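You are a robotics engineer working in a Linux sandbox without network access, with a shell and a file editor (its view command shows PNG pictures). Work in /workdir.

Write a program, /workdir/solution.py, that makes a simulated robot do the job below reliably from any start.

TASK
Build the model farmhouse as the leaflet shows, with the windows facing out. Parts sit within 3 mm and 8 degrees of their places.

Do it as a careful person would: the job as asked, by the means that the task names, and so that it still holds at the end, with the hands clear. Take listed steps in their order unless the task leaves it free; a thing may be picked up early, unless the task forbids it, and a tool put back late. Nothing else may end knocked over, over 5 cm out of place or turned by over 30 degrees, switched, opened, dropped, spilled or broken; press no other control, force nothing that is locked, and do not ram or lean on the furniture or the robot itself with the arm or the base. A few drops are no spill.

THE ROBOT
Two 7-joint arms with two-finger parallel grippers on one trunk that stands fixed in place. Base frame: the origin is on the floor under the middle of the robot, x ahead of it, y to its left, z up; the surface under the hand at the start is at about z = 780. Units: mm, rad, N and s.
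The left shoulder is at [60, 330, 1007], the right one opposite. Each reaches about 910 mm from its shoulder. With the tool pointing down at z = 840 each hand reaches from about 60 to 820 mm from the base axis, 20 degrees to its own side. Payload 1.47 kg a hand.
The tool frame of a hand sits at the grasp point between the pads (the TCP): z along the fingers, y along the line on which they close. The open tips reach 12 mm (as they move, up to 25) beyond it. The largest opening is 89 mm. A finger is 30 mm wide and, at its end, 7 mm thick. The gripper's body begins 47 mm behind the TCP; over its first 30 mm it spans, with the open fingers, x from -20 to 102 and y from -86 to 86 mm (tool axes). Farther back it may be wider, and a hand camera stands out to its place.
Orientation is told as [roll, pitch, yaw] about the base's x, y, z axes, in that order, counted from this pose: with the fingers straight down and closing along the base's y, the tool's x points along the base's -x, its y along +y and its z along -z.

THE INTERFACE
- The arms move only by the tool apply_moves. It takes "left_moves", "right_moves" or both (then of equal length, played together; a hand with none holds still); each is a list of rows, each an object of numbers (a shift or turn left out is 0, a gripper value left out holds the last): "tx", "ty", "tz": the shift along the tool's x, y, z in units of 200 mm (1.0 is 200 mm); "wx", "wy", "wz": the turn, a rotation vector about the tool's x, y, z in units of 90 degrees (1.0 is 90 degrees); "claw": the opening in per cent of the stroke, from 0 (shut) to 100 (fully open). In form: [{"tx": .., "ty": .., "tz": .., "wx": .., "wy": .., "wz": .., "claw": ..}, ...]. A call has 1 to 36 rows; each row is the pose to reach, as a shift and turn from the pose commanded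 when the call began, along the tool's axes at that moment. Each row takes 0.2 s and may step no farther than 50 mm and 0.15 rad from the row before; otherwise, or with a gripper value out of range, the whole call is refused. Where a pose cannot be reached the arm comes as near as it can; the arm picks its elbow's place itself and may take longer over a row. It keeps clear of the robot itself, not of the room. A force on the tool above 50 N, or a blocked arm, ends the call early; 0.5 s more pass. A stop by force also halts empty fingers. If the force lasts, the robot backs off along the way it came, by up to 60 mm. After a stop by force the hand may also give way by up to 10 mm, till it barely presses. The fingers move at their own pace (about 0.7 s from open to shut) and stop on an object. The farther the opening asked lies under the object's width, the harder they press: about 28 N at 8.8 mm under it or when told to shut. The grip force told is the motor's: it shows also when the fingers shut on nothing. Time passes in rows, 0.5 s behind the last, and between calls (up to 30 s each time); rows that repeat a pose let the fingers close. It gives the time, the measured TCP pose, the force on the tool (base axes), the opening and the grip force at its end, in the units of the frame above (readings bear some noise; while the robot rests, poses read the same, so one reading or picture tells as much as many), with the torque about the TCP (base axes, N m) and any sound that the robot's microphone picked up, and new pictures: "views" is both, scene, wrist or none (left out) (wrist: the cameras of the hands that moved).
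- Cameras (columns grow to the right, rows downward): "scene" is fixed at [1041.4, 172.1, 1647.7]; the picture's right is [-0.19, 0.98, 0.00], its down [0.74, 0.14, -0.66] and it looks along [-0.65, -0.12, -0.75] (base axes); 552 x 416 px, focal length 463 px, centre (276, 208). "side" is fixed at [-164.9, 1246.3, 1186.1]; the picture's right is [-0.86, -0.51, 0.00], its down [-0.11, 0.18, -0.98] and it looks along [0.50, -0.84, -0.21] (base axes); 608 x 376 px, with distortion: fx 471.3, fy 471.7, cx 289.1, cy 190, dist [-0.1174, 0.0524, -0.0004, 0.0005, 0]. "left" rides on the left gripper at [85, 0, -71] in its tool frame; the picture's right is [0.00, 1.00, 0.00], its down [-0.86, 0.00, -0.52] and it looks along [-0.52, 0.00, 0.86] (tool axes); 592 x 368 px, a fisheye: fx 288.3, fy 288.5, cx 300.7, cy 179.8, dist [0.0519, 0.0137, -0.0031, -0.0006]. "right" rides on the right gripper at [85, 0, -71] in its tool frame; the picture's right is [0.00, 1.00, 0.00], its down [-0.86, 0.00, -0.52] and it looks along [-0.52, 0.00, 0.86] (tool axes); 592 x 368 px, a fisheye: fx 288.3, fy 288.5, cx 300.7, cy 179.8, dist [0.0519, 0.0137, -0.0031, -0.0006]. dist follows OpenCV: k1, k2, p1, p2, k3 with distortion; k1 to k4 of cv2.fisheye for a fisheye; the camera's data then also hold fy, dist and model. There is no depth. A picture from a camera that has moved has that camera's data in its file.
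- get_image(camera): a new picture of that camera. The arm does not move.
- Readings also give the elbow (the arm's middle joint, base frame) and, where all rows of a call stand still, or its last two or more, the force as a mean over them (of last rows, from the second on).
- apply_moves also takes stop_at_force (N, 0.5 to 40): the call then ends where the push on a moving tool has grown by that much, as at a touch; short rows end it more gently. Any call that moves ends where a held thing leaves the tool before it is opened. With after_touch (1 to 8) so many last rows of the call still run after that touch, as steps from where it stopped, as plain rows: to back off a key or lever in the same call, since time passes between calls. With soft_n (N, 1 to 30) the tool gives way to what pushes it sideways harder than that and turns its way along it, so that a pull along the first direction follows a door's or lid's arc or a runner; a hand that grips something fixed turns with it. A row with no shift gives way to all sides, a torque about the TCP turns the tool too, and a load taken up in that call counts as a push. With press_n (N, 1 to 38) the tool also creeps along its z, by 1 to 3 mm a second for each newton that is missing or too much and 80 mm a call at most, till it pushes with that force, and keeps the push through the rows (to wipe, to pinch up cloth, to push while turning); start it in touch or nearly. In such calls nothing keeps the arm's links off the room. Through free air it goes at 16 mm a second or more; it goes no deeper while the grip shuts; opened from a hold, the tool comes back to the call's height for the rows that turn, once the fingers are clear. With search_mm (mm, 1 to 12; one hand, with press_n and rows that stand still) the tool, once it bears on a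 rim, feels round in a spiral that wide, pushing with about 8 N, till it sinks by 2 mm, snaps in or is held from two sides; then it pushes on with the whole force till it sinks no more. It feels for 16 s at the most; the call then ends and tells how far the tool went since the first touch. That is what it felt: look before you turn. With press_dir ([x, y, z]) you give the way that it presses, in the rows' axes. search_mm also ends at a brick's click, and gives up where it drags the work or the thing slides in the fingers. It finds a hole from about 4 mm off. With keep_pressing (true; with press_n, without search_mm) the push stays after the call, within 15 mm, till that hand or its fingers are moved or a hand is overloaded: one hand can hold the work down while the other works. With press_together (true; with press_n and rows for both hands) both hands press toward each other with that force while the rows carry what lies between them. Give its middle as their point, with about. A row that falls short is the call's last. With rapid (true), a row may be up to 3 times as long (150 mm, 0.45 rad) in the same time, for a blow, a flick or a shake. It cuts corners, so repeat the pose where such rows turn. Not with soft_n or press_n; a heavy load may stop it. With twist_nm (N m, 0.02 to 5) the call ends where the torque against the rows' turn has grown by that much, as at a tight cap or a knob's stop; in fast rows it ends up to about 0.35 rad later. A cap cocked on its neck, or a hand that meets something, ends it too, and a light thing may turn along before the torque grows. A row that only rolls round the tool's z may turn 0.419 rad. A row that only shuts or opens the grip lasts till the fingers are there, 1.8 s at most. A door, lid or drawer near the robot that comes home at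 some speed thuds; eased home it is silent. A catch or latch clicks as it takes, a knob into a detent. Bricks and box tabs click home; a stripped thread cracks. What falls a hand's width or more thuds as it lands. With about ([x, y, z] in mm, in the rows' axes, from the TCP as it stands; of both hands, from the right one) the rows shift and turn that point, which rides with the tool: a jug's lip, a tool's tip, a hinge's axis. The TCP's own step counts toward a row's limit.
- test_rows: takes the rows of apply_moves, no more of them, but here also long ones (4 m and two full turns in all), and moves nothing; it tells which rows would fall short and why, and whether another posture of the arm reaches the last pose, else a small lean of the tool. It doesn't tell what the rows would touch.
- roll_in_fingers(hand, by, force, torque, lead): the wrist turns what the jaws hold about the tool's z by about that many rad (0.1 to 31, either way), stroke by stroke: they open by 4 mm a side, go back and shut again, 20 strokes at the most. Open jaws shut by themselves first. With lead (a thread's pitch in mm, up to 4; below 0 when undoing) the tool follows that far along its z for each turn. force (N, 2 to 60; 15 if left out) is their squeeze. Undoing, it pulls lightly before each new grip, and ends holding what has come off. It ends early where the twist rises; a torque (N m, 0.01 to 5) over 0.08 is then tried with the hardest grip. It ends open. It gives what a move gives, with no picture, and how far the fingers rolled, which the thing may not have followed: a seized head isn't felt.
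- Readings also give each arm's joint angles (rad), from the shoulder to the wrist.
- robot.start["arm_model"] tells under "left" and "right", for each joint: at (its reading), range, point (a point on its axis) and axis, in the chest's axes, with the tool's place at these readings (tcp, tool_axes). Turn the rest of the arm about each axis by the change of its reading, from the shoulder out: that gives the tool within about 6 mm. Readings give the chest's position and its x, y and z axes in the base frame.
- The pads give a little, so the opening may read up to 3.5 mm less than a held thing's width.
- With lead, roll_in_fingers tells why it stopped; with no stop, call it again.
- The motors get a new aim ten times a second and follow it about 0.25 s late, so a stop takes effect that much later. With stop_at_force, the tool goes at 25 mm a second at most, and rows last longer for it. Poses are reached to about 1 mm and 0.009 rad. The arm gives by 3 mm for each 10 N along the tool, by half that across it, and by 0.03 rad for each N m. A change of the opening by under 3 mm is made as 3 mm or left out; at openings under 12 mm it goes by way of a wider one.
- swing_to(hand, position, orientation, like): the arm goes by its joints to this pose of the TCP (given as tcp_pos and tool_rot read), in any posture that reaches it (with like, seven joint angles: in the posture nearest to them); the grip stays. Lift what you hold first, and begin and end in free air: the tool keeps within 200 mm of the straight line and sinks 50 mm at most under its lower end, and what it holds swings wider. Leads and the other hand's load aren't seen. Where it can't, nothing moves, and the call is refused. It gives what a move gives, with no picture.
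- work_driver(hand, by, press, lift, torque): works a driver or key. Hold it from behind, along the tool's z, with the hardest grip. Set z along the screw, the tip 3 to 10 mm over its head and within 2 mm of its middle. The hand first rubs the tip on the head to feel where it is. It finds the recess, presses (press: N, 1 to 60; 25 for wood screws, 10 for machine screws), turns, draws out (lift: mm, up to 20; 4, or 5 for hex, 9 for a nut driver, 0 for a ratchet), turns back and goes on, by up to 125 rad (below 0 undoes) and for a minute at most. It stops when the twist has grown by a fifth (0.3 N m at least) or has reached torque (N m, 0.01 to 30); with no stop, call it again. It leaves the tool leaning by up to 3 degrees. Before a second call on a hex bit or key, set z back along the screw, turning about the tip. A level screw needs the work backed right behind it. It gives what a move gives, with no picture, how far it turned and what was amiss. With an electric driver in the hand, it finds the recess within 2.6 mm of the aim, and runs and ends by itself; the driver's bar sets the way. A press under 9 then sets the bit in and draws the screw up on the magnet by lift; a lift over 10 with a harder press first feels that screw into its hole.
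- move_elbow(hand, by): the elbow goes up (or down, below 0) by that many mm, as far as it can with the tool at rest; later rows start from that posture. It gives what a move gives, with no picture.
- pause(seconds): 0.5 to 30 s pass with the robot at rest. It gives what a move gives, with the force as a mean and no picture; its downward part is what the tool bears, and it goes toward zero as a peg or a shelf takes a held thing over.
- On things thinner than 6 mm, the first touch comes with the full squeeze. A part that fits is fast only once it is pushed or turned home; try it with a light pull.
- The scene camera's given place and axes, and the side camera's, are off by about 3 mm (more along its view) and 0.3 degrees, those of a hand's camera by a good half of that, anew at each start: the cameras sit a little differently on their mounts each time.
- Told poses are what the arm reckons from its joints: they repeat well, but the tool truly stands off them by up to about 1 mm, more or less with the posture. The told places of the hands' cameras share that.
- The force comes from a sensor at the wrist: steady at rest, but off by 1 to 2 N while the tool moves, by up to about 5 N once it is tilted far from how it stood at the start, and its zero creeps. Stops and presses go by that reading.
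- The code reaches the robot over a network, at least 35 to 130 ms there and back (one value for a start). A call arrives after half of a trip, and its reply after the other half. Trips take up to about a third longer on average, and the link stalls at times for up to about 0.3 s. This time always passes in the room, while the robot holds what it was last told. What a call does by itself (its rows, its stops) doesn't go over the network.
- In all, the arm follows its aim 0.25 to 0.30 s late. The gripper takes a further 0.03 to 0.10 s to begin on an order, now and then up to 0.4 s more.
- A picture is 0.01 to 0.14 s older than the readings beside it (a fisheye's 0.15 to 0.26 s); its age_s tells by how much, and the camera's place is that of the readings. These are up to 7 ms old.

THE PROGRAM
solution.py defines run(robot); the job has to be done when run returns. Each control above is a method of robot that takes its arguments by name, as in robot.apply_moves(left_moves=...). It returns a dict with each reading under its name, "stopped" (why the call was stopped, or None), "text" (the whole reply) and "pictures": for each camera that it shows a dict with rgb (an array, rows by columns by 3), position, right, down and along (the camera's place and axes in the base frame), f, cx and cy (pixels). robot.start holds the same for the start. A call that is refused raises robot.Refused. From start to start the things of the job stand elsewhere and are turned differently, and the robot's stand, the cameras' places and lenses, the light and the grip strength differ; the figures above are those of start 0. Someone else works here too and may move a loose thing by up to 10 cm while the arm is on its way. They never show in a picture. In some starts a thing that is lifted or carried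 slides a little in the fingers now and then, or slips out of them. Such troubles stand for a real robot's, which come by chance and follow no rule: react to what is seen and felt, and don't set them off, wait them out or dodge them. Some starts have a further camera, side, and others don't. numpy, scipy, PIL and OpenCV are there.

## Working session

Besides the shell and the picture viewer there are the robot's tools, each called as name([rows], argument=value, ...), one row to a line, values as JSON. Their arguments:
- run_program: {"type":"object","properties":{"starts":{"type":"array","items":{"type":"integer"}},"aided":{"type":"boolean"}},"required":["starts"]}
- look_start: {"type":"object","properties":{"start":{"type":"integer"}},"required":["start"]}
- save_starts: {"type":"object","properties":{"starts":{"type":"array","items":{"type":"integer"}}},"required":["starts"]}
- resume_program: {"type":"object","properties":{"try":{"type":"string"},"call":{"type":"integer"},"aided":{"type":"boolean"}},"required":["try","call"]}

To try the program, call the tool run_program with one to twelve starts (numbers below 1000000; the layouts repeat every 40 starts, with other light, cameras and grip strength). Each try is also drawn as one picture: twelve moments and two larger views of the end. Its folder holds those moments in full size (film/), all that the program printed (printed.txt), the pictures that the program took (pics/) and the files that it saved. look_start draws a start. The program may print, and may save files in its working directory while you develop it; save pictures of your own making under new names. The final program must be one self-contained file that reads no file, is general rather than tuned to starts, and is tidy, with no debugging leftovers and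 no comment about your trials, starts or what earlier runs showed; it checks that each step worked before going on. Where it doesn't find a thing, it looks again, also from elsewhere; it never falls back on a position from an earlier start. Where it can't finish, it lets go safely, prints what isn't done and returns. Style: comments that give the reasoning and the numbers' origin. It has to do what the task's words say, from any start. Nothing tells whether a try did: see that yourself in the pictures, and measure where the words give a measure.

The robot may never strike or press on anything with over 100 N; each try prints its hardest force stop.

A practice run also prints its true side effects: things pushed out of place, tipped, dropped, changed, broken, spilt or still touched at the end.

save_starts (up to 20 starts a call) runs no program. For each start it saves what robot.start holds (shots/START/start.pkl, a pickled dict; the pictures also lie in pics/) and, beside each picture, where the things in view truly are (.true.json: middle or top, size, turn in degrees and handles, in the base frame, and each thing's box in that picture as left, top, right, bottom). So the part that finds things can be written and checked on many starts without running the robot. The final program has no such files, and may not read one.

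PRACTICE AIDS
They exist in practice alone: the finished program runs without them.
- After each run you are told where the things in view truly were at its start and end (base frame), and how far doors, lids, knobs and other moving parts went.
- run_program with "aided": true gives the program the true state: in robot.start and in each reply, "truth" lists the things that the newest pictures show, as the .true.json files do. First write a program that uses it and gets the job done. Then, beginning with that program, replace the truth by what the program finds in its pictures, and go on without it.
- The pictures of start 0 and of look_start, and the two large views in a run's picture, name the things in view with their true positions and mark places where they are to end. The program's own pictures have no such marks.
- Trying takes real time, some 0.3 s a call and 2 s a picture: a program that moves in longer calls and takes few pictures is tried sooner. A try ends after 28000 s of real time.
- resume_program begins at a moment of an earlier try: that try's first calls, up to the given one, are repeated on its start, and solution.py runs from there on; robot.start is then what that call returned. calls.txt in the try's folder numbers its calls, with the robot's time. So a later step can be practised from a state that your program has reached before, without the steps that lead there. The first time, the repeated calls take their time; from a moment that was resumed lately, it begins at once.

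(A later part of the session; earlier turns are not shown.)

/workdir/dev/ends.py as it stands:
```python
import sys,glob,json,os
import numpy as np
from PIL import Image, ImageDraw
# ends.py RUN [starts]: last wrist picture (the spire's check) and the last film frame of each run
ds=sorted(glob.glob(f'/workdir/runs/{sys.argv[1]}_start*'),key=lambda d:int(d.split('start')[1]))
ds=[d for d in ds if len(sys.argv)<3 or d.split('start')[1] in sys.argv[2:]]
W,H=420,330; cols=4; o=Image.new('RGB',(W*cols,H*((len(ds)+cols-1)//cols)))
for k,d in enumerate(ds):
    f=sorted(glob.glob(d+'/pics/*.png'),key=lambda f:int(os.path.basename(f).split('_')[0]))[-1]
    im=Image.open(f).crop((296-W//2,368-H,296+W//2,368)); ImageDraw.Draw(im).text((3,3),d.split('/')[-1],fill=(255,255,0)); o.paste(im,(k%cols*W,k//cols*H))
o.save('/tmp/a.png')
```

run_program(starts=[19,22,23,25,26,27,28,29])

```text
start 19: the program ran to its end; ended at 1019 s after 479 calls; force stops 0; side effects: none; picture: runs/027_start19/film.png
truly, at the start (base frame, mm): farmhouse base middle [545.0, -80.0, 817.0], turned -91.0 degrees; model balcony middle [407.0, -144.0, 800.0], turned -120.0 degrees; model water trough middle [530.0, -282.0, 798.0], turned -173.0 degrees; long beam middle [460.0, 356.0, 798.0], turned -1.0 degrees; long beam middle [459.0, 315.0, 798.0], turned -1.0 degrees; short beam middle [458.0, 192.0, 798.0], turned -1.0 degrees; short beam middle [458.0, 151.0, 798.0], turned -1.0 degrees; window beam middle [560.0, 324.0, 798.0], turned 76.0 degrees; window beam middle [567.0, 140.0, 798.0], turned -91.0 degrees; short beam middle [648.0, 237.0, 798.0], turned 19.0 degrees; short beam middle [457.0, 69.0, 798.0], turned -1.0 degrees; long beam middle [459.0,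 274.0, 798.0], turned -1.0 degrees; long beam middle [458.0, 233.0, 798.0], turned -1.0 degrees; short beam middle [656.0, 345.0, 798.0], turned -17.0 degrees; short beam middle [616.0, 140.0, 798.0], turned -91.0 degrees; model gable middle [405.0, -454.0, 809.0], turned -91.0 degrees
truly, at the end (base frame, mm): farmhouse base middle [545.0, -80.0, 817.0], turned -90.0 degrees; model balcony middle [501.0, -80.0, 848.0], turned -89.0 degrees; model water trough middle [506.0, -160.0, 805.0], turned -90.0 degrees; long beam middle [522.0, -78.0, 881.0], turned -90.0 degrees; long beam middle [522.0, -80.0, 846.0], turned -90.0 degrees; short beam middle [559.0, -125.0, 855.0], turned 0.0 degrees; short beam middle [558.0, -125.0, 873.0], turned -1.0 degrees; window beam middle [595.0, -80.0, 864.0], turned 90.0 degrees; window beam middle [522.0, -79.0, 864.0], turned -90.0 degrees; short beam middle [558.0, -124.0, 890.0], turned 0.0 degrees; short beam middle [559.0, -33.0, 855.0], turned -1.0 degrees; long beam middle [594.0, -79.0, 881.0], turned 90.0 degrees; long beam middle [595.0, -80.0, 846.0], turned 90.0 degrees; short beam middle [558.0, -32.0, 890.0], turned 0.0 degrees; short beam middle [558.0, -33.0, 873.0], turned -1.0 degrees; model gable middle [594.0, -79.0, 911.0], turned -90.0 degrees
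[428] the chimney is no longer where it was

start 22: the program ran to its end; ended at 1102 s after 520 calls; force stops 0; side effects: none; picture: runs/027_start22/film.png
truly, at the start (base frame, mm): farmhouse base middle [483.0, -167.0, 817.0], turned -90.0 degrees; model balcony middle [375.0, -285.0, 800.0], turned -90.0 degrees; model water trough middle [475.0, -357.0, 798.0], turned -100.0 degrees; long beam middle [423.0, 246.0, 798.0], turned -177.0 degrees; long beam middle [412.0, 294.0, 798.0], turned 0.0 degrees; short beam middle [426.0, 189.0, 798.0], turned -27.0 degrees; short beam middle [412.0, 130.0, 798.0], turned 0.0 degrees; window beam middle [521.0, 285.0, 798.0], turned -90.0 degrees; window beam middle [521.0, 120.0, 798.0], turned -90.0 degrees; short beam middle [385.0, 366.0, 796.0], turned -17.0 degrees; short beam middle [412.0, 48.0, 798.0], turned 0.0 degrees; long beam middle [597.0, 207.0, 798.0], turned 90.0 degrees; long beam middle [407.0, 83.0, 798.0], turned 172.0 degrees; short beam middle [570.0, 285.0, 798.0], turned -90.0 degrees; short beam middle [570.0, 120.0, 798.0], turned -90.0 degrees; model gable middle [338.0, -326.0, 809.0], turned 95.0 degrees
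truly, at the end (base frame, mm): farmhouse base middle [483.0, -167.0, 817.0], turned -90.0 degrees; model balcony middle [438.0, -167.0, 848.0], turned -90.0 degrees; model water trough middle [445.0, -246.0, 805.0], turned -91.0 degrees; long beam middle [533.0, -167.0, 846.0], turned 90.0 degrees; long beam middle [533.0, -167.0, 881.0], turned 89.0 degrees; short beam middle [496.0, -213.0, 873.0], turned 180.0 degrees; short beam middle [497.0, -121.0, 855.0], turned 0.0 degrees; window beam middle [534.0, -167.0, 864.0], turned 90.0 degrees; window beam middle [460.0, -166.0, 864.0], turned -91.0 degrees; short beam middle [497.0, -121.0, 890.0], turned 180.0 degrees; short beam middle [497.0, -213.0, 855.0], turned 0.0 degrees; long beam middle [461.0, -167.0, 881.0], turned 89.0 degrees; long beam middle [461.0, -167.0, 846.0], turned 90.0 degrees; short beam middle [498.0, -121.0, 873.0], turned 179.0 degrees; short beam middle [497.0, -213.0, 890.0], turned 180.0 degrees; model gable middle [533.0, -168.0, 911.0], turned 89.0 degrees
[197] the left arm was stopped on its way (stopped in row 3 (left hand): the held thing left the tool; the commanded pose is now the measured one)
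[214] the fingers missed the window beam

start 23: the program ran to its end; ended at 1039 s after 493 calls; force stops 0; side effects: none; picture: runs/027_start23/film.png
truly, at the start (base frame, mm): farmhouse base middle [451.0, -100.0, 817.0], turned -90.0 degrees; model balcony middle [322.0, -196.0, 800.0], turned -120.0 degrees; model water trough middle [318.0, -120.0, 798.0], turned -131.0 degrees; long beam middle [362.0, 335.0, 798.0], turned 0.0 degrees; long beam middle [362.0, 294.0, 798.0], turned 0.0 degrees; short beam middle [362.0, 171.0, 798.0], turned 0.0 degrees; short beam middle [332.0, 133.0, 798.0], turned 176.0 degrees; window beam middle [471.0, 285.0, 798.0], turned -90.0 degrees; window beam middle [459.0, 106.0, 798.0], turned 82.0 degrees; short beam middle [362.0, 89.0, 798.0], turned 0.0 degrees; short beam middle [322.0, -6.0, 798.0], turned 59.0 degrees; long beam middle [362.0, 253.0, 798.0], turned 0.0 degrees; long beam middle [362.0, 212.0, 798.0], turned 0.0 degrees; short beam middle [520.0, 285.0, 798.0], turned -90.0 degrees; short beam middle [548.0, 172.0, 798.0], turned -49.0 degrees; model gable middle [315.0, -475.0, 809.0], turned -90.0 degrees
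truly, at the end (base frame, mm): farmhouse base middle [435.0, -143.0, 817.0], turned -91.0 degrees; model balcony middle [391.0, -142.0, 848.0], turned -89.0 degrees; model water trough middle [395.0, -223.0, 805.0], turned -91.0 degrees; long beam middle [413.0, -143.0, 881.0], turned -91.0 degrees; long beam middle [485.0, -144.0, 881.0], turned 89.0 degrees; short beam middle [450.0, -98.0, 855.0], turned -2.0 degrees; short beam middle [448.0, -189.0, 890.0], turned 179.0 degrees; window beam middle [486.0, -145.0, 864.0], turned 89.0 degrees; window beam middle [413.0, -143.0, 864.0], turned -91.0 degrees; short beam middle [449.0, -190.0, 855.0], turned -1.0 degrees; short beam middle [450.0, -98.0, 873.0], turned -1.0 degrees; long beam middle [413.0, -143.0, 846.0], turned -91.0 degrees; long beam middle [485.0, -144.0, 846.0], turned -91.0 degrees; short beam middle [448.0, -190.0, 873.0], turned 179.0 degrees; short beam middle [450.0, -97.0, 890.0], turned -1.0 degrees; model gable middle [486.0, -143.0, 911.0], turned -91.0 degrees
[38] the base is no longer where it was

start 25: the program ran to its end; ended at 899 s after 454 calls; force stops 0; side effects: none; picture: runs/027_start25/film.png
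truly, at the start (base frame, mm): farmhouse base middle [501.0, 50.0, 817.0], turned -90.0 degrees; model balcony middle [368.0, 84.0, 800.0], turned -4.0 degrees; model water trough middle [392.0, -190.0, 798.0], turned 134.0 degrees; long beam middle [419.0, 528.0, 787.0], turned 7.0 degrees; long beam middle [412.0, 444.0, 798.0], turned 0.0 degrees; short beam middle [420.0, 307.0, 798.0], turned -180.0 degrees; short beam middle [412.0, 280.0, 798.0], turned 0.0 degrees; window beam middle [532.0, 482.0, 798.0], turned 96.0 degrees; window beam middle [521.0, 270.0, 798.0], turned -90.0 degrees; short beam middle [412.0, 239.0, 798.0], turned 0.0 degrees; short beam middle [412.0, 198.0, 798.0], turned 0.0 degrees; long beam middle [412.0, 403.0, 798.0], turned 0.0 degrees; long beam middle [412.0, 362.0, 798.0], turned 0.0 degrees; short beam middle [601.0, 479.0, 798.0], turned 60.0 degrees; short beam middle [570.0, 270.0, 798.0], turned -90.0 degrees; model gable middle [445.0, -408.0, 809.0], turned 85.0 degrees
truly, at the end (base frame, mm): farmhouse base middle [501.0, 50.0, 817.0], turned -90.0 degrees; model balcony middle [457.0, 50.0, 848.0], turned -90.0 degrees; model water trough middle [463.0, -30.0, 805.0], turned 90.0 degrees; long beam middle [551.0, 49.0, 881.0], turned 90.0 degrees; long beam middle [479.0, 50.0, 846.0], turned -90.0 degrees; short beam middle [515.0, 3.0, 890.0], turned 180.0 degrees; short beam middle [515.0, 95.0, 890.0], turned 0.0 degrees; window beam middle [552.0, 49.0, 864.0], turned 90.0 degrees; window beam middle [479.0, 50.0, 864.0], turned -90.0 degrees; short beam middle [515.0, 96.0, 873.0], turned -1.0 degrees; short beam middle [515.0, 95.0, 855.0], turned 0.0 degrees; long beam middle [551.0, 50.0, 846.0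], turned -90.0 degrees; long beam middle [479.0, 50.0, 881.0], turned -90.0 degrees; short beam middle [515.0, 3.0, 855.0], turned 0.0 degrees; short beam middle [515.0, 4.0, 873.0], turned 180.0 degrees; model gable middle [551.0, 50.0, 911.0], turned 90.0 degrees

start 26: the program ran to its end; ended at 917 s after 470 calls; force stops 0; side effects: none; picture: runs/027_start26/film.png
truly, at the start (base frame, mm): farmhouse base middle [401.0, -100.0, 817.0], turned -90.0 degrees; model balcony middle [274.0, -242.0, 800.0], turned -60.0 degrees; model water trough middle [371.0, -238.0, 798.0], turned -80.0 degrees; long beam middle [311.0, 371.0, 795.0], turned -161.0 degrees; long beam middle [312.0, 294.0, 798.0], turned 0.0 degrees; short beam middle [419.0, 97.0, 798.0], turned -86.0 degrees; short beam middle [312.0, 130.0, 798.0], turned 0.0 degrees; window beam middle [421.0, 285.0, 798.0], turned -90.0 degrees; window beam middle [515.0, 278.0, 798.0], turned -12.0 degrees; short beam middle [268.0, 60.0, 798.0], turned 45.0 degrees; short beam middle [275.0, -138.0, 798.0], turned 70.0 degrees; long beam middle [312.0, 253.0, 798.0], turned 0.0 degrees; long beam middle [312.0, 212.0, 798.0], turned 0.0 degrees; short beam middle [504.0, 189.0, 798.0], turned 92.0 degrees; short beam middle [470.0, 120.0, 798.0], turned -90.0 degrees; model gable middle [288.0, -504.0, 809.0], turned 114.0 degrees
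truly, at the end (base frame, mm): farmhouse base middle [401.0, -100.0, 817.0], turned -90.0 degrees; model balcony middle [357.0, -100.0, 848.0], turned -90.0 degrees; model water trough middle [362.0, -180.0, 805.0], turned -90.0 degrees; long beam middle [451.0, -100.0, 881.0], turned 90.0 degrees; long beam middle [379.0, -100.0, 881.0], turned -90.0 degrees; short beam middle [415.0, -54.0, 873.0], turned -180.0 degrees; short beam middle [415.0, -54.0, 855.0], turned 0.0 degrees; window beam middle [378.0, -100.0, 864.0], turned -90.0 degrees; window beam middle [452.0, -100.0, 864.0], turned 90.0 degrees; short beam middle [415.0, -147.0, 855.0], turned 0.0 degrees; short beam middle [415.0, -146.0, 873.0], turned 0.0 degrees; long beam middle [451.0, -100.0, 846.0], turned -90.0 degrees; long beam middle [379.0, -100.0, 846.0], turned 90.0 degrees; short beam middle [415.0, -54.0, 890.0], turned 0.0 degrees; short beam middle [414.0, -146.0, 890.0], turned -180.0 degrees; model gable middle [379.0, -100.0, 911.0], turned -90.0 degrees

start 27: the program ran to its end; ended at 1053 s after 514 calls; force stops 0; side effects: none; picture: runs/027_start27/film.png
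truly, at the start (base frame, mm): farmhouse base middle [401.0, 50.0, 817.0], turned -90.0 degrees; model balcony middle [409.0, -119.0, 800.0], turned 80.0 degrees; model water trough middle [238.0, -150.0, 798.0], turned -156.0 degrees; long beam middle [527.0, 452.0, 787.0], turned -87.0 degrees; long beam middle [277.0, 517.0, 797.0], turned -120.0 degrees; short beam middle [312.0, 321.0, 798.0], turned 0.0 degrees; short beam middle [312.0, 280.0, 798.0], turned 0.0 degrees; window beam middle [421.0, 435.0, 798.0], turned -90.0 degrees; window beam middle [421.0, 270.0, 798.0], turned -90.0 degrees; short beam middle [312.0, 239.0, 798.0], turned 0.0 degrees; short beam middle [312.0, 198.0, 798.0], turned 0.0 degrees; long beam middle [312.0, 403.0, 798.0], turned 0.0 degrees; long beam middle [244.0, 105.0, 798.0], turned -88.0 degrees; short beam middle [470.0, 435.0, 798.0], turned -90.0 degrees; short beam middle [470.0, 270.0, 798.0], turned -90.0 degrees; model gable middle [358.0, -346.0, 809.0], turned -97.0 degrees
truly, at the end (base frame, mm): farmhouse base middle [401.0, 50.0, 817.0], turned -90.0 degrees; model balcony middle [357.0, 50.0, 848.0], turned -90.0 degrees; model water trough middle [363.0, -30.0, 805.0], turned -90.0 degrees; long beam middle [452.0, 50.0, 881.0], turned 90.0 degrees; long beam middle [380.0, 50.0, 881.0], turned -90.0 degrees; short beam middle [416.0, 97.0, 890.0], turned 0.0 degrees; short beam middle [416.0, 4.0, 890.0], turned 0.0 degrees; window beam middle [379.0, 50.0, 864.0], turned -90.0 degrees; window beam middle [453.0, 50.0, 864.0], turned 90.0 degrees; short beam middle [416.0, 96.0, 873.0], turned 0.0 degrees; short beam middle [416.0, 4.0, 873.0], turned 0.0 degrees; long beam middle [452.0, 50.0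, 846.0], turned -90.0 degrees; long beam middle [380.0, 50.0, 846.0], turned -90.0 degrees; short beam middle [416.0, 4.0, 855.0], turned 180.0 degrees; short beam middle [416.0, 96.0, 855.0], turned 180.0 degrees; model gable middle [452.0, 51.0, 911.0], turned -90.0 degrees
[276] the left arm was stopped (stopped in row 4 (left hand): the held thing left the tool; the commanded pose is now the measured one)

start 28: the program ran to its end; ended at 914 s after 450 calls; force stops 0; side effects: none; picture: runs/027_start28/film.png
truly, at the start (base frame, mm): farmhouse base middle [401.0, 50.0, 817.0], turned -90.0 degrees; model balcony middle [248.0, -144.0, 800.0], turned -102.0 degrees; model water trough middle [465.0, -169.0, 798.0], turned 175.0 degrees; long beam middle [312.0, 485.0, 798.0], turned 0.0 degrees; long beam middle [312.0, 444.0, 798.0], turned 0.0 degrees; short beam middle [312.0, 321.0, 798.0], turned 0.0 degrees; short beam middle [312.0, 280.0, 798.0], turned 0.0 degrees; window beam middle [489.0, 504.0, 798.0], turned -170.0 degrees; window beam middle [421.0, 270.0, 798.0], turned -90.0 degrees; short beam middle [312.0, 239.0, 798.0], turned 0.0 degrees; short beam middle [297.0, 157.0, 798.0], turned -86.0 degrees; long beam middle [312.0, 403.0, 798.0], turned 0.0 degrees; long beam middle [312.0, 362.0, 798.0], turned 0.0 degrees; short beam middle [485.0, 399.0, 798.0], turned 106.0 degrees; short beam middle [453.0, 227.0, 798.0], turned 91.0 degrees; model gable middle [265.0, -325.0, 809.0], turned -90.0 degrees
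truly, at the end (base frame, mm): farmhouse base middle [401.0, 50.0, 817.0], turned -90.0 degrees; model balcony middle [357.0, 50.0, 848.0], turned -90.0 degrees; model water trough middle [363.0, -30.0, 805.0], turned -90.0 degrees; long beam middle [380.0, 51.0, 881.0], turned -90.0 degrees; long beam middle [380.0, 51.0, 846.0], turned -90.0 degrees; short beam middle [416.0, 97.0, 890.0], turned 0.0 degrees; short beam middle [416.0, 97.0, 873.0], turned 0.0 degrees; window beam middle [453.0, 51.0, 864.0], turned 90.0 degrees; window beam middle [379.0, 51.0, 864.0], turned -90.0 degrees; short beam middle [415.0, 97.0, 855.0], turned 0.0 degrees; short beam middle [416.0, 5.0, 890.0], turned 180.0 degrees; long beam middle [452.0, 51.0, 846.0], turned -90.0 degrees; long beam middle [452.0, 51.0, 881.0], turned -90.0 degrees; short beam middle [416.0, 5.0, 855.0], turned 0.0 degrees; short beam middle [416.0, 5.0, 873.0], turned 0.0 degrees; model gable middle [452.0, 52.0, 911.0], turned -90.0 degrees

start 29: the program ran to its end; ended at 843 s after 428 calls; force stops 0; side effects: none; picture: runs/027_start29/film.png
truly, at the start (base frame, mm): farmhouse base middle [517.0, 31.0, 817.0], turned -87.0 degrees; model balcony middle [348.0, -163.0, 800.0], turned -105.0 degrees; model water trough middle [420.0, -123.0, 798.0], turned -15.0 degrees; long beam middle [412.0, 485.0, 798.0], turned 0.0 degrees; long beam middle [412.0, 444.0, 798.0], turned 0.0 degrees; short beam middle [399.0, 303.0, 798.0], turned -26.0 degrees; short beam middle [405.0, 18.0, 798.0], turned 95.0 degrees; window beam middle [521.0, 435.0, 798.0], turned -90.0 degrees; window beam middle [526.0, 231.0, 798.0], turned -85.0 degrees; short beam middle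 [412.0, 239.0, 798.0], turned 0.0 degrees; short beam middle [412.0, 198.0, 798.0], turned 0.0 degrees; long beam middle [412.0, 403.0, 798.0], turned 0.0 degrees; long beam middle [412.0, 362.0, 798.0], turned 0.0 degrees; short beam middle [593.0, 487.0, 798.0], turned 149.0 degrees; short beam middle [570.0, 270.0, 798.0], turned -90.0 degrees; model gable middle [356.0, -342.0, 809.0], turned -74.0 degrees
truly, at the end (base frame, mm): farmhouse base middle [517.0, 31.0, 817.0], turned -87.0 degrees; model balcony middle [473.0, 28.0, 848.0], turned -87.0 degrees; model water trough middle [483.0, -52.0, 805.0], turned -87.0 degrees; long beam middle [495.0, 29.0, 846.0], turned -86.0 degrees; long beam middle [567.0, 34.0, 846.0], turned -86.0 degrees; short beam middle [527.0, 77.0, 873.0], turned 4.0 degrees; short beam middle [528.0, 78.0, 890.0], turned -177.0 degrees; window beam middle [567.0, 34.0, 864.0], turned 94.0 degrees; window beam middle [494.0, 29.0, 864.0], turned -86.0 degrees; short beam middle [533.0, -14.0, 873.0], turned 4.0 degrees; short beam middle [534.0, -14.0, 855.0], turned 3.0 degrees; long beam middle [495.0, 29.0, 881.0], turned -86.0 degrees; long beam middle [567.0, 34.0, 881.0], turned -86.0 degrees; short beam middle [534.0, -14.0, 890.0], turned 3.0 degrees; short beam middle [528.0, 78.0, 855.0], turned -177.0 degrees; model gable middle [495.0, 30.0, 911.0], turned -86.0 degrees
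```

```bash
cd /workdir && python dev/summ.py 027 2>&1 | cut -c1-260; rm -f /tmp/a.png; python dev/ends.py 027
```

```text
== 19: 20 placed: tr0.4x4 ba0.5x3 lo0.2 lo0.2 sh0.3x6 sh0.4 wi0.8x3 wi0.5 sh0.0 sh0.8 lo0.4 lo0.4x8 sh0.7 sh0.6x3 ga0.7 ga0.3 ro0.8 tu0.5 ch-0.8x3g2 sp1.2
    [ 867|410]   seat roof 0.64 max 2.4 z -2.2..0.6 slant 45
    [ 909|428] !! the chimney is no longer where it was
    [ 931|440] DETECT chimney cpu 6 0.53 at 431 -124 805 up -0.00 -0.00 1.00
    [1019|479] END real 1187 cpu 75
== 22: 20 placed: tr-0.2 ba0.6 lo0.1 lo0.6 sh0.3x2 sh0.3 wi0.7x10 wi0.9g3 sh0.1 sh0.7x11 lo0.3 lo0.6x5 sh0.3 sh0.0x2 ga0.5 ga2.0 ro0.2 tu0.5 ch-1.0x2 sp0.4
    [ 167| 71]   seat balcony 0.47 max 2.4 z 0.9..2.0 slant 45
    [ 413|197]   STOPPED stopped in row 3 (left hand): the held thing left the tool; the commanded pose is now the measured one
    [ 413|197] !! the left arm was stopped on its way (stopped in row 3 (left hand): the held thing left the tool; the commanded pose is now the measured 
    [ 430|208] DETECT long beam cpu 8 0.55 at 522 286 799 up 0.00 -0.00 1.00
    [ 449|214] !! the fingers missed the window beam
    [ 467|225] DETECT long beam cpu 7 0.58 at 490 212 797 up -0.00 -0.00 1.00
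    [ 982|462]   seat roof 0.61 max 2.7 z -2.7..0.3 slant 45
    [1000|470]   load 0.24 0.2 0.1 -0.7 / 0.0 -0.6 0.0 gap 19.5
    [1102|520] END real 1303 cpu 95
== 23: 20 placed: tr-0.8x4g2 ba0.5 lo0.6x5 lo0.3 sh0.5x8 sh0.3 wi0.4x3 wi0.3 sh0.5 sh0.1 lo0.5x2 lo0.5x5 sh2.1 sh0.1x2 ga-0.1 ga0.5 ro0.1 tu0.6 ch-0.4 sp0.8
    [ 106| 38] !! the base is no longer where it was
    [ 142| 60] DETECT base cpu 2 0.71 at 435 -142 817 up 0.00 -0.00 1.00
    [ 142| 60] DETECT trough cpu 1 0.52 at 510 143 798 up -0.00 0.00 1.00
    [ 862|407]   load 0.52 -0.9 0.0 4.4 / 0.1 -0.1 -0.2 gap 14.0
    [1039|493] END real 1194 cpu 71
== 25: 20 placed: tr0.2 ba0.4 lo0.1x3 lo0.4 sh0.2 sh1.1x2 wi-0.1 wi0.4 sh0.5 sh0.4 lo0.3x2 lo0.3g3 sh0.4 sh0.5 ga0.4 ga0.9 ro-0.1 tu-0.1 ch-0.6x2 sp1.1
    [ 505|253] EASE long beam 419 528 787 up -0.00 1.00 -0.00
    [ 795|401]   seat roof 0.64 max 2.7 z -2.7..-0.0 slant 44
    [ 811|409]   load 0.24 -0.3 -0.1 -0.1 / -0.0 -0.3 0.0 gap 20.0
    [ 882|444]   load 0.53 -0.5 -0.0 -0.1 / 0.1 3.4 0.0 gap 24.4
    [ 899|454] END real 1058 cpu 67
== 26: 20 placed: tr-0.3 ba0.2 lo0.2 lo0.3 sh0.4 sh0.3 wi0.2 wi0.8 sh0.2x2 sh0.7 lo0.5x2 lo0.3g2 sh0.3 sh0.2 ga-0.2 ga0.7 ro0.6 tu0.4 ch-0.9 sp1.0
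    [ 918|470] END real 1098 cpu 74
== 27: 20 placed: tr-0.1 ba-0.0 lo0.3 lo0.3 sh0.6x2 sh0.7 wi0.3 wi0.3x8 sh0.3 sh0.5 lo0.2g3 lo1.7g3 sh0.1 sh0.3x2 ga0.6 ga0.7 ro0.6 tu-0.1 ch0.2 sp0.0
    [ 470|219]   load 0.46 0.1 -0.1 3.1 / 0.0 0.5 0.0 gap 14.0
    [ 576|276]   STOPPED stopped in row 4 (left hand): the held thing left the tool; the commanded pose is now the measured one
    [ 576|276] !! the left arm was stopped (stopped in row 4 (left hand): the held thing left the tool; the commanded pose is now the measured one)
    [ 598|289] DETECT long beam cpu 14 0.59 at 415 -145 797 up 0.00 0.00 1.00
    [ 649|308] EASE long beam 528 451 787 up 0.00 1.00 0.00
    [ 948|460]   seat roof 0.63 max 2.4 z -2.4..0.5 slant 44
    [ 964|468]   load 0.24 -0.7 0.1 0.4 / 0.0 -0.4 -0.0 gap 20.0
    [1053|514] END real 1211 cpu 88
== 28: 20 placed: tr-0.3 ba0.6x2 lo0.5 lo0.2x2 sh0.3x2 sh0.5x3 wi0.6 wi0.5x2 sh0.2 sh0.2 lo0.4 lo0.1 sh0.3 sh0.3x2 ga0.6 ga0.7x2 ro0.7 tu-0.6x3 ch-0.8 sp1.1
    [ 219| 95]   load 0.45 0.2 -0.1 2.8 / 0.0 -0.2 0.2 gap 14.0
    [ 816|400]   load 0.24 -0.5 -0.2 0.2 / 0.0 -0.6 0.0 gap 19.6
    [ 819|401]   load 0.23 -0.1 -0.0 0.1 / -0.0 -0.1 -0.0 gap 19.6
    [ 897|441]   load 0.48 0.1 0.0 0.4 / 0.0 -2.6 -0.0 gap 24.8
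    [ 914|450] END real 1083 cpu 63
== 29: 20 placed: tr-0.6 ba0.2 lo0.9 lo0.3 sh0.2x2 sh0.2 wi0.5 wi0.4 sh0.3 sh0.3 lo0.4 lo0.0 sh0.7 sh0.7 ga0.4 ga0.4 ro-0.4 tu0.3 ch-1.6x6 sp0.7
    [ 728|369]   seat roof 0.56 max 4.4 z -4.1..-0.3 slant 45
    [ 745|378]   load 0.24 0.0 -0.0 -0.1 / 0.0 -0.4 0.0 gap 19.9
    [ 843|428] END real 1020 cpu 80
```

View /tmp/a.png

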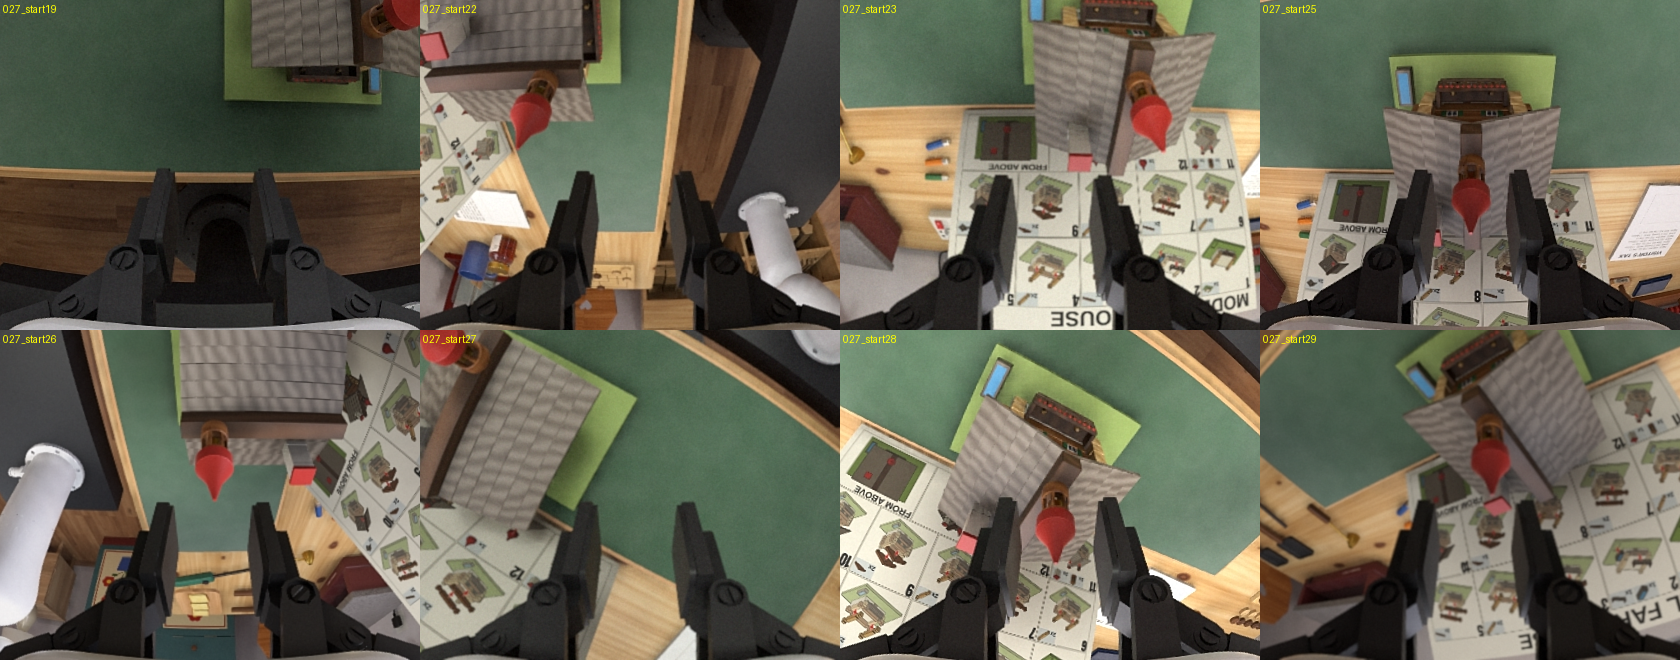

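run_program(starts=[1015,1016,1004,1028,6,13,24])

```text
start 1015: the program ran to its end; ended at 2508 s after 1133 calls; force stops 0; side effects: farm chimney on the floor; picture: runs/028_start1015/film.png
truly, at the start (base frame, mm): farmhouse base middle [401.0, 0.0, 817.0], turned -90.0 degrees; model balcony middle [374.0, -222.0, 800.0], turned 164.0 degrees; model water trough middle [273.0, -95.0, 798.0], turned 87.0 degrees; long beam middle [312.0, 435.0, 798.0], turned 0.0 degrees; long beam middle [312.0, 394.0, 798.0], turned 0.0 degrees; short beam middle [312.0, 271.0, 798.0], turned 0.0 degrees; short beam middle [312.0, 230.0, 798.0], turned 0.0 degrees; window beam middle [417.0, 428.0, 798.0], turned -82.0 degrees; window beam middle [421.0, 220.0, 798.0], turned -90.0 degrees; short beam middle [312.0, 189.0, 798.0], turned 0.0 degrees; short beam middle [402.0, 126.0, 798.0], turned -1.0 degrees; long beam middle [312.0, 353.0, 798.0], turned 0.0 degrees; long beam middle [312.0, 312.0, 798.0], turned 0.0 degrees; short beam middle [496.0, 403.0, 798.0], turned 51.0 degrees; short beam middle [465.0, 240.0, 798.0], turned 72.0 degrees; model gable middle [246.0, -240.0, 809.0], turned -87.0 degrees
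truly, at the end (base frame, mm): farmhouse base middle [400.0, 1.0, 817.0], turned -91.0 degrees; model balcony middle [356.0, 2.0, 848.0], turned -90.0 degrees; model water trough middle [361.0, -78.0, 805.0], turned 89.0 degrees; long beam middle [378.0, 2.0, 846.0], turned -91.0 degrees; long beam middle [450.0, 1.0, 846.0], turned -91.0 degrees; short beam middle [414.0, -44.0, 855.0], turned -1.0 degrees; short beam middle [415.0, 48.0, 890.0], turned -1.0 degrees; window beam middle [378.0, 2.0, 864.0], turned -90.0 degrees; window beam middle [452.0, 2.0, 864.0], turned 90.0 degrees; short beam middle [413.0, -44.0, 890.0], turned -1.0 degrees; short beam middle [415.0, 48.0, 873.0], turned 0.0 degrees; long beam middle [378.0, 2.0, 881.0], turned -91.0 degrees; long beam middle [450.0, 2.0, 881.0], turned -91.0 degrees; short beam middle [415.0, 48.0, 855.0], turned -1.0 degrees; short beam middle [414.0, -44.0, 873.0], turned 0.0 degrees; model gable middle [377.0, 4.0, 911.0], turned -91.0 degrees
[41] dropped
[70] the trough is no longer where it was
[86] the trough is no longer where it was
[145] dropped
[188] dropped
[261] the long beam catches on the way into its place
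[338] dropped
[386] dropped
[571] dropped
[665] dropped
[750] dropped
[763] no way was found to bring a chimney to its place
[836] no way was found to bring a chimney to its place
[865] no way was found to bring a chimney to its place
[880] the chimney is no longer where it was
[896] no way was found to bring a chimney to its place
[911] no way was found to bring a chimney to its place
[986] no way was found to bring a chimney to its place
[1015] no way was found to bring a chimney to its place
[1026] no way was found to bring a chimney to its place
[1101] no way was found to bring a chimney to its place
[1130] no way was found to bring a chimney to its place
[1130] Not done: the chimney could not be set in. Still to be set in: chimney, spire.

start 1016: the program ran to its end; ended at 1426 s after 652 calls; force stops 0; side effects: none; picture: runs/028_start1016/film.png
truly, at the start (base frame, mm): farmhouse base middle [501.0, 50.0, 817.0], turned -90.0 degrees; model balcony middle [441.0, -185.0, 800.0], turned -25.0 degrees; model water trough middle [488.0, -107.0, 798.0], turned -98.0 degrees; long beam middle [412.0, 485.0, 798.0], turned 0.0 degrees; long beam middle [412.0, 444.0, 798.0], turned 0.0 degrees; short beam middle [439.0, 303.0, 798.0], turned -10.0 degrees; short beam middle [575.0, 390.0, 798.0], turned -16.0 degrees; window beam middle [497.0, 485.0, 798.0], turned -91.0 degrees; window beam middle [521.0, 270.0, 798.0], turned -90.0 degrees; short beam middle [375.0, 214.0, 798.0], turned -24.0 degrees; short beam middle [378.0, 80.0, 798.0], turned 120.0 degrees; long beam middle [412.0, 403.0, 798.0], turned 0.0 degrees; long beam middle [412.0, 362.0, 798.0], turned 0.0 degrees; short beam middle [584.0, 505.0, 798.0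], turned 61.0 degrees; short beam middle [570.0, 270.0, 798.0], turned -90.0 degrees; model gable middle [365.0, -325.0, 809.0], turned -90.0 degrees
truly, at the end (base frame, mm): farmhouse base middle [501.0, 50.0, 817.0], turned -90.0 degrees; model balcony middle [456.0, 50.0, 848.0], turned -90.0 degrees; model water trough middle [463.0, -30.0, 805.0], turned -90.0 degrees; long beam middle [479.0, 50.0, 846.0], turned -90.0 degrees; long beam middle [551.0, 50.0, 846.0], turned -90.0 degrees; short beam middle [515.0, 96.0, 855.0], turned 0.0 degrees; short beam middle [514.0, 95.0, 890.0], turned 0.0 degrees; window beam middle [551.0, 50.0, 864.0], turned -90.0 degrees; window beam middle [478.0, 50.0, 864.0], turned -90.0 degrees; short beam middle [515.0, 96.0, 873.0], turned 0.0 degrees; short beam middle [516.0, 3.0, 890.0], turned -180.0 degrees; long beam middle [479.0, 50.0, 881.0], turned -90.0 degrees; long beam middle [551.0, 50.0, 881.0], turned -90.0 degrees; short beam middle [515.0, 4.0, 855.0], turned 0.0 degrees; short beam middle [515.0, 4.0, 873.0], turned 180.0 degrees; model gable middle [551.0, 50.0, 911.0], turned -89.0 degrees
[44] dropped
[85] dropped
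[131] dropped
[259] dropped
[428] dropped
[499] dropped
[529] the turret is no longer where it was
[566] dropped

start 1004: the program ran to its end; ended at 3656 s after 1465 calls; force stops 0; side effects: none; picture: runs/028_start1004/film.png
truly, at the start (base frame, mm): farmhouse base middle [443.0, 9.0, 817.0], turned -90.0 degrees; model balcony middle [291.0, -5.0, 800.0], turned -91.0 degrees; model water trough middle [326.0, 30.0, 798.0], turned -27.0 degrees; long beam middle [361.0, 485.0, 787.0], turned -5.0 degrees; long beam middle [352.0, 403.0, 798.0], turned 0.0 degrees; short beam middle [353.0, 280.0, 798.0], turned 0.0 degrees; short beam middle [353.0, 239.0, 798.0], turned 0.0 degrees; window beam middle [462.0, 394.0, 798.0], turned -90.0 degrees; window beam middle [462.0, 229.0, 798.0], turned -90.0 degrees; short beam middle [353.0, 198.0, 798.0], turned 0.0 degrees; short beam middle [324.0, 141.0, 798.0], turned 4.0 degrees; long beam middle [352.0, 362.0, 798.0], turned 0.0 degrees; long beam middle [353.0, 321.0, 798.0], turned 0.0 degrees; short beam middle [549.0, 425.0, 798.0], turned -161.0 degrees; short beam middle [557.0, 235.0, 796.0], turned -167.0 degrees; model gable middle [441.0, -236.0, 809.0], turned -180.0 degrees
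truly, at the end (base frame, mm): farmhouse base middle [442.0, 10.0, 817.0], turned -90.0 degrees; model balcony middle [398.0, 9.0, 848.0], turned -90.0 degrees; model water trough middle [404.0, -71.0, 805.0], turned -90.0 degrees; long beam middle [491.0, 9.0, 882.0], turned 90.0 degrees; long beam middle [420.0, 10.0, 846.0], turned -90.0 degrees; short beam middle [456.0, -37.0, 873.0], turned 0.0 degrees; short beam middle [540.0, 35.0, 822.0], turned 178.0 degrees; window beam middle [491.0, 9.0, 864.0], turned 90.0 degrees; window beam middle [419.0, 10.0, 864.0], turned -90.0 degrees; short beam middle [455.0, -36.0, 855.0], turned 0.0 degrees; short beam middle [455.0, 56.0, 855.0], turned 180.0 degrees; long beam middle [492.0, 10.0, 846.0], turned -90.0 degrees; long beam middle [419.0, 9.0, 882.0], turned -90.0 degrees; short beam middle [455.0, 55.0, 873.0], turned 180.0 degrees; short beam middle [456.0, -37.0, 891.0], turned -179.0 degrees; model gable middle [441.0, -236.0, 809.0], turned -180.0 degrees
[41] dropped
[70] the left arm has no way to where it is needed
[134] dropped
[219] dropped
[265] dropped
[317] the left arm was stopped (stopped in row 4 (left hand): the held thing left the tool; the commanded pose is now the measured one)
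[424] dropped
[466] dropped
[702] no way was found to bring a short beam to its place
[778] the short beam is no longer where it was
[851] no way was found to bring a short beam to its place
[911] no way was found to bring a short beam to its place
[976] the short beam is no longer where it was
[1049] no way was found to bring a short beam to its place
[1114] the short beam is no longer where it was
[1187] no way was found to bring a short beam to its place
[1252] the short beam is no longer where it was
[1325] no way was found to bring a short beam to its place
[1390] the short beam is no longer where it was
[1463] no way was found to bring a short beam to its place
[1463] Not done: the short beam could not be set in. Still to be set in: short beam, gable, gable, roof, turret, chimney, spire.

start 1028: the program ran to its end; ended at 1263 s after 512 calls; force stops 0; side effects: none; picture: runs/028_start1028/film.png
truly, at the start (base frame, mm): farmhouse base middle [401.0, 50.0, 817.0], turned -90.0 degrees; model balcony middle [248.0, -144.0, 800.0], turned -102.0 degrees; model water trough middle [465.0, -169.0, 798.0], turned 175.0 degrees; long beam middle [312.0, 485.0, 798.0], turned 0.0 degrees; long beam middle [312.0, 444.0, 798.0], turned 0.0 degrees; short beam middle [312.0, 321.0, 798.0], turned 0.0 degrees; short beam middle [312.0, 280.0, 798.0], turned 0.0 degrees; window beam middle [489.0, 504.0, 798.0], turned -170.0 degrees; window beam middle [421.0, 270.0, 798.0], turned -90.0 degrees; short beam middle [312.0, 239.0, 798.0], turned 0.0 degrees; short beam middle [297.0, 157.0, 798.0], turned -86.0 degrees; long beam middle [312.0, 403.0, 798.0], turned 0.0 degrees; long beam middle [312.0, 362.0, 798.0], turned 0.0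 degrees; short beam middle [485.0, 399.0, 798.0], turned 106.0 degrees; short beam middle [453.0, 227.0, 798.0], turned 91.0 degrees; model gable middle [265.0, -325.0, 809.0], turned -90.0 degrees
truly, at the end (base frame, mm): farmhouse base middle [401.0, 50.0, 817.0], turned -90.0 degrees; model balcony middle [357.0, 51.0, 848.0], turned -88.0 degrees; model water trough middle [362.0, -30.0, 805.0], turned -90.0 degrees; long beam middle [312.0, 485.0, 798.0], turned 0.0 degrees; long beam middle [323.0, -191.0, 798.0], turned -180.0 degrees; short beam middle [312.0, 321.0, 798.0], turned 0.0 degrees; short beam middle [312.0, 280.0, 798.0], turned 0.0 degrees; window beam middle [518.0, 251.0, 795.0], turned 69.0 degrees; window beam middle [377.0, 51.0, 864.0], turned -90.0 degrees; short beam middle [414.0, 5.0, 855.0], turned 0.0 degrees; short beam middle [297.0, 157.0, 798.0], turned -86.0 degrees; long beam middle [378.0, 51.0, 846.0], turned -90.0 degrees; long beam middle [451.0, 50.0, 846.0], turned -90.0 degrees; short beam middle [414.0, 97.0, 855.0], turned 180.0 degrees; short beam middle [453.0, 227.0, 798.0], turned 91.0 degrees; model gable middle [265.0, -325.0, 809.0], turned -90.0 degrees
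[55] dropped
[74] the balcony is no longer where it was
[149] dropped
[195] dropped
[242] dropped
[292] dropped
[368] the short beam catches on the way into its place
[425] dropped
[474] dropped
[509] no way was found to bring a window beam to its place
[509] no way was found to bring a window beam to its place
[509] no way was found to bring a window beam to its place
[509] no way was found to bring a window beam to its place
[509] no way was found to bring a window beam to its place
[509] no way was found to bring a window beam to its place
[509] no way was found to bring a window beam to its place
[509] no way was found to bring a window beam to its place
[509] no way was found to bring a window beam to its place
[509] no way was found to bring a window beam to its place
[509] Not done: the window beam could not be set in. Still to be set in: window beam, short beam, short beam, long beam, long beam, short beam, short beam, gable, gable, roof, turret, chimney, spire.

start 6: the program ran to its end; ended at 1036 s after 509 calls; force stops 0; side effects: none; picture: runs/028_start6/film.png
truly, at the start (base frame, mm): farmhouse base middle [443.0, 64.0, 817.0], turned -90.0 degrees; model balcony middle [302.0, 121.0, 800.0], turned 172.0 degrees; model water trough middle [310.0, -284.0, 798.0], turned 175.0 degrees; long beam middle [352.0, 498.0, 798.0], turned 0.0 degrees; long beam middle [352.0, 457.0, 798.0], turned 0.0 degrees; short beam middle [353.0, 334.0, 798.0], turned 0.0 degrees; short beam middle [330.0, 288.0, 798.0], turned 172.0 degrees; window beam middle [461.0, 449.0, 798.0], turned -90.0 degrees; window beam middle [462.0, 284.0, 798.0], turned -90.0 degrees; short beam middle [353.0, 252.0, 798.0], turned 0.0 degrees; short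 beam middle [353.0, 211.0, 798.0], turned 0.0 degrees; long beam middle [352.0, 416.0, 798.0], turned 0.0 degrees; long beam middle [352.0, 375.0, 798.0], turned 0.0 degrees; short beam middle [536.0, 460.0, 798.0], turned 149.0 degrees; short beam middle [536.0, 310.0, 798.0], turned -19.0 degrees; model gable middle [444.0, -428.0, 787.0], turned -175.0 degrees
truly, at the end (base frame, mm): farmhouse base middle [443.0, 64.0, 817.0], turned -90.0 degrees; model balcony middle [399.0, 64.0, 848.0], turned -89.0 degrees; model water trough middle [405.0, -16.0, 805.0], turned 91.0 degrees; long beam middle [421.0, 64.0, 846.0], turned -89.0 degrees; long beam middle [493.0, 64.0, 846.0], turned -89.0 degrees; short beam middle [456.0, 111.0, 873.0], turned 0.0 degrees; short beam middle [456.0, 111.0, 855.0], turned -180.0 degrees; window beam middle [494.0, 65.0, 864.0], turned 91.0 degrees; window beam middle [420.0, 65.0, 864.0], turned -89.0 degrees; short beam middle [458.0, 19.0, 873.0], turned 0.0 degrees; short beam middle [458.0, 18.0, 855.0], turned 0.0 degrees; long beam middle [421.0, 64.0, 881.0], turned -89.0 degrees; long beam middle [493.0, 65.0, 881.0], turned -89.0 degrees; short beam middle [458.0, 18.0, 890.0], turned -179.0 degrees; short beam middle [457.0, 110.0, 890.0], turned 1.0 degrees; model gable middle [493.0, 64.0, 911.0], turned -89.0 degrees

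start 13: the program ran to its end; ended at 915 s after 454 calls; force stops 0; side effects: none; picture: runs/028_start13/film.png
truly, at the start (base frame, mm): farmhouse base middle [551.0, -150.0, 817.0], turned -90.0 degrees; model balcony middle [425.0, -335.0, 800.0], turned -90.0 degrees; model water trough middle [490.0, -312.0, 798.0], turned 57.0 degrees; long beam middle [447.0, 291.0, 798.0], turned -166.0 degrees; long beam middle [642.0, 263.0, 798.0], turned -124.0 degrees; short beam middle [462.0, 121.0, 798.0], turned 0.0 degrees; short beam middle [462.0, 80.0, 798.0], turned 0.0 degrees; window beam middle [571.0, 235.0, 798.0], turned -90.0 degrees; window beam middle [571.0, 70.0, 798.0], turned -90.0 degrees; short beam middle [443.0, 12.0, 798.0], turned 179.0 degrees; short beam middle [426.0, -177.0, 798.0], turned 123.0 degrees; long beam middle [465.0, 243.0, 798.0], turned -3.0 degrees; long beam middle [462.0, 162.0, 798.0], turned 0.0 degrees; short beam middle [647.0, 151.0, 798.0], turned 174.0 degrees; short beam middle [620.0, 70.0, 798.0], turned -90.0 degrees; model gable middle [415.0, -525.0, 809.0], turned -90.0 degrees
truly, at the end (base frame, mm): farmhouse base middle [551.0, -150.0, 817.0], turned -90.0 degrees; model balcony middle [507.0, -150.0, 848.0], turned -88.0 degrees; model water trough middle [513.0, -230.0, 805.0], turned 90.0 degrees; long beam middle [530.0, -151.0, 881.0], turned -90.0 degrees; long beam middle [602.0, -151.0, 881.0], turned -90.0 degrees; short beam middle [566.0, -104.0, 873.0], turned 0.0 degrees; short beam middle [566.0, -196.0, 873.0], turned 0.0 degrees; window beam middle [602.0, -151.0, 864.0], turned 90.0 degrees; window beam middle [528.0, -150.0, 864.0], turned -90.0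 degrees; short beam middle [565.0, -104.0, 855.0], turned -180.0 degrees; short beam middle [565.0, -196.0, 855.0], turned 0.0 degrees; long beam middle [601.0, -150.0, 846.0], turned -90.0 degrees; long beam middle [529.0, -150.0, 846.0], turned -90.0 degrees; short beam middle [567.0, -105.0, 890.0], turned -180.0 degrees; short beam middle [567.0, -197.0, 890.0], turned -180.0 degrees; model gable middle [603.0, -151.0, 911.0], turned -90.0 degrees
[35] the trough is no longer where it was

start 24: the program ran to its end; ended at 955 s after 489 calls; force stops 0; side effects: none; picture: runs/028_start24/film.png
truly, at the start (base frame, mm): farmhouse base middle [401.0, 0.0, 817.0], turned -90.0 degrees; model balcony middle [280.0, -236.0, 800.0], turned -97.0 degrees; model water trough middle [415.0, -249.0, 798.0], turned -22.0 degrees; long beam middle [509.0, 448.0, 797.0], turned -155.0 degrees; long beam middle [312.0, 394.0, 798.0], turned 0.0 degrees; short beam middle [312.0, 271.0, 798.0], turned 0.0 degrees; short beam middle [312.0, 230.0, 798.0], turned 0.0 degrees; window beam middle [368.0, 436.0, 798.0], turned 178.0 degrees; window beam middle [421.0, 220.0, 798.0], turned -90.0 degrees; short beam middle [312.0, 189.0, 798.0], turned 0.0 degrees; short beam middle [280.0, 115.0, 798.0], turned -75.0 degrees; long beam middle [312.0, 353.0, 798.0], turned 0.0 degrees; long beam middle [312.0, 312.0, 798.0], turned 0.0 degrees; short beam middle [524.0, 311.0, 787.0], turned -88.0 degrees; short beam middle [470.0, 220.0, 798.0], turned -90.0 degrees; model gable middle [265.0, -375.0, 809.0], turned -90.0 degrees
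truly, at the end (base frame, mm): farmhouse base middle [401.0, 0.0, 817.0], turned -90.0 degrees; model balcony middle [356.0, 0.0, 848.0], turned -90.0 degrees; model water trough middle [363.0, -81.0, 805.0], turned -90.0 degrees; long beam middle [379.0, 0.0, 881.0], turned -90.0 degrees; long beam middle [451.0, 0.0, 881.0], turned -90.0 degrees; short beam middle [415.0, 46.0, 873.0], turned 0.0 degrees; short beam middle [415.0, 46.0, 855.0], turned 0.0 degrees; window beam middle [452.0, 0.0, 864.0], turned 91.0 degrees; window beam middle [379.0, 1.0, 864.0], turned -90.0 degrees; short beam middle [416.0, -46.0, 855.0], turned 0.0 degrees; short beam middle [416.0, -46.0, 890.0], turned 180.0 degrees; long beam middle [451.0, 0.0, 846.0], turned -90.0 degrees; long beam middle [379.0, 0.0, 846.0], turned -90.0 degrees; short beam middle [416.0, 46.0, 890.0], turned 180.0 degrees; short beam middle [416.0, -46.0, 873.0], turned -180.0 degrees; model gable middle [380.0, 0.0, 911.0], turned -90.0 degrees
```

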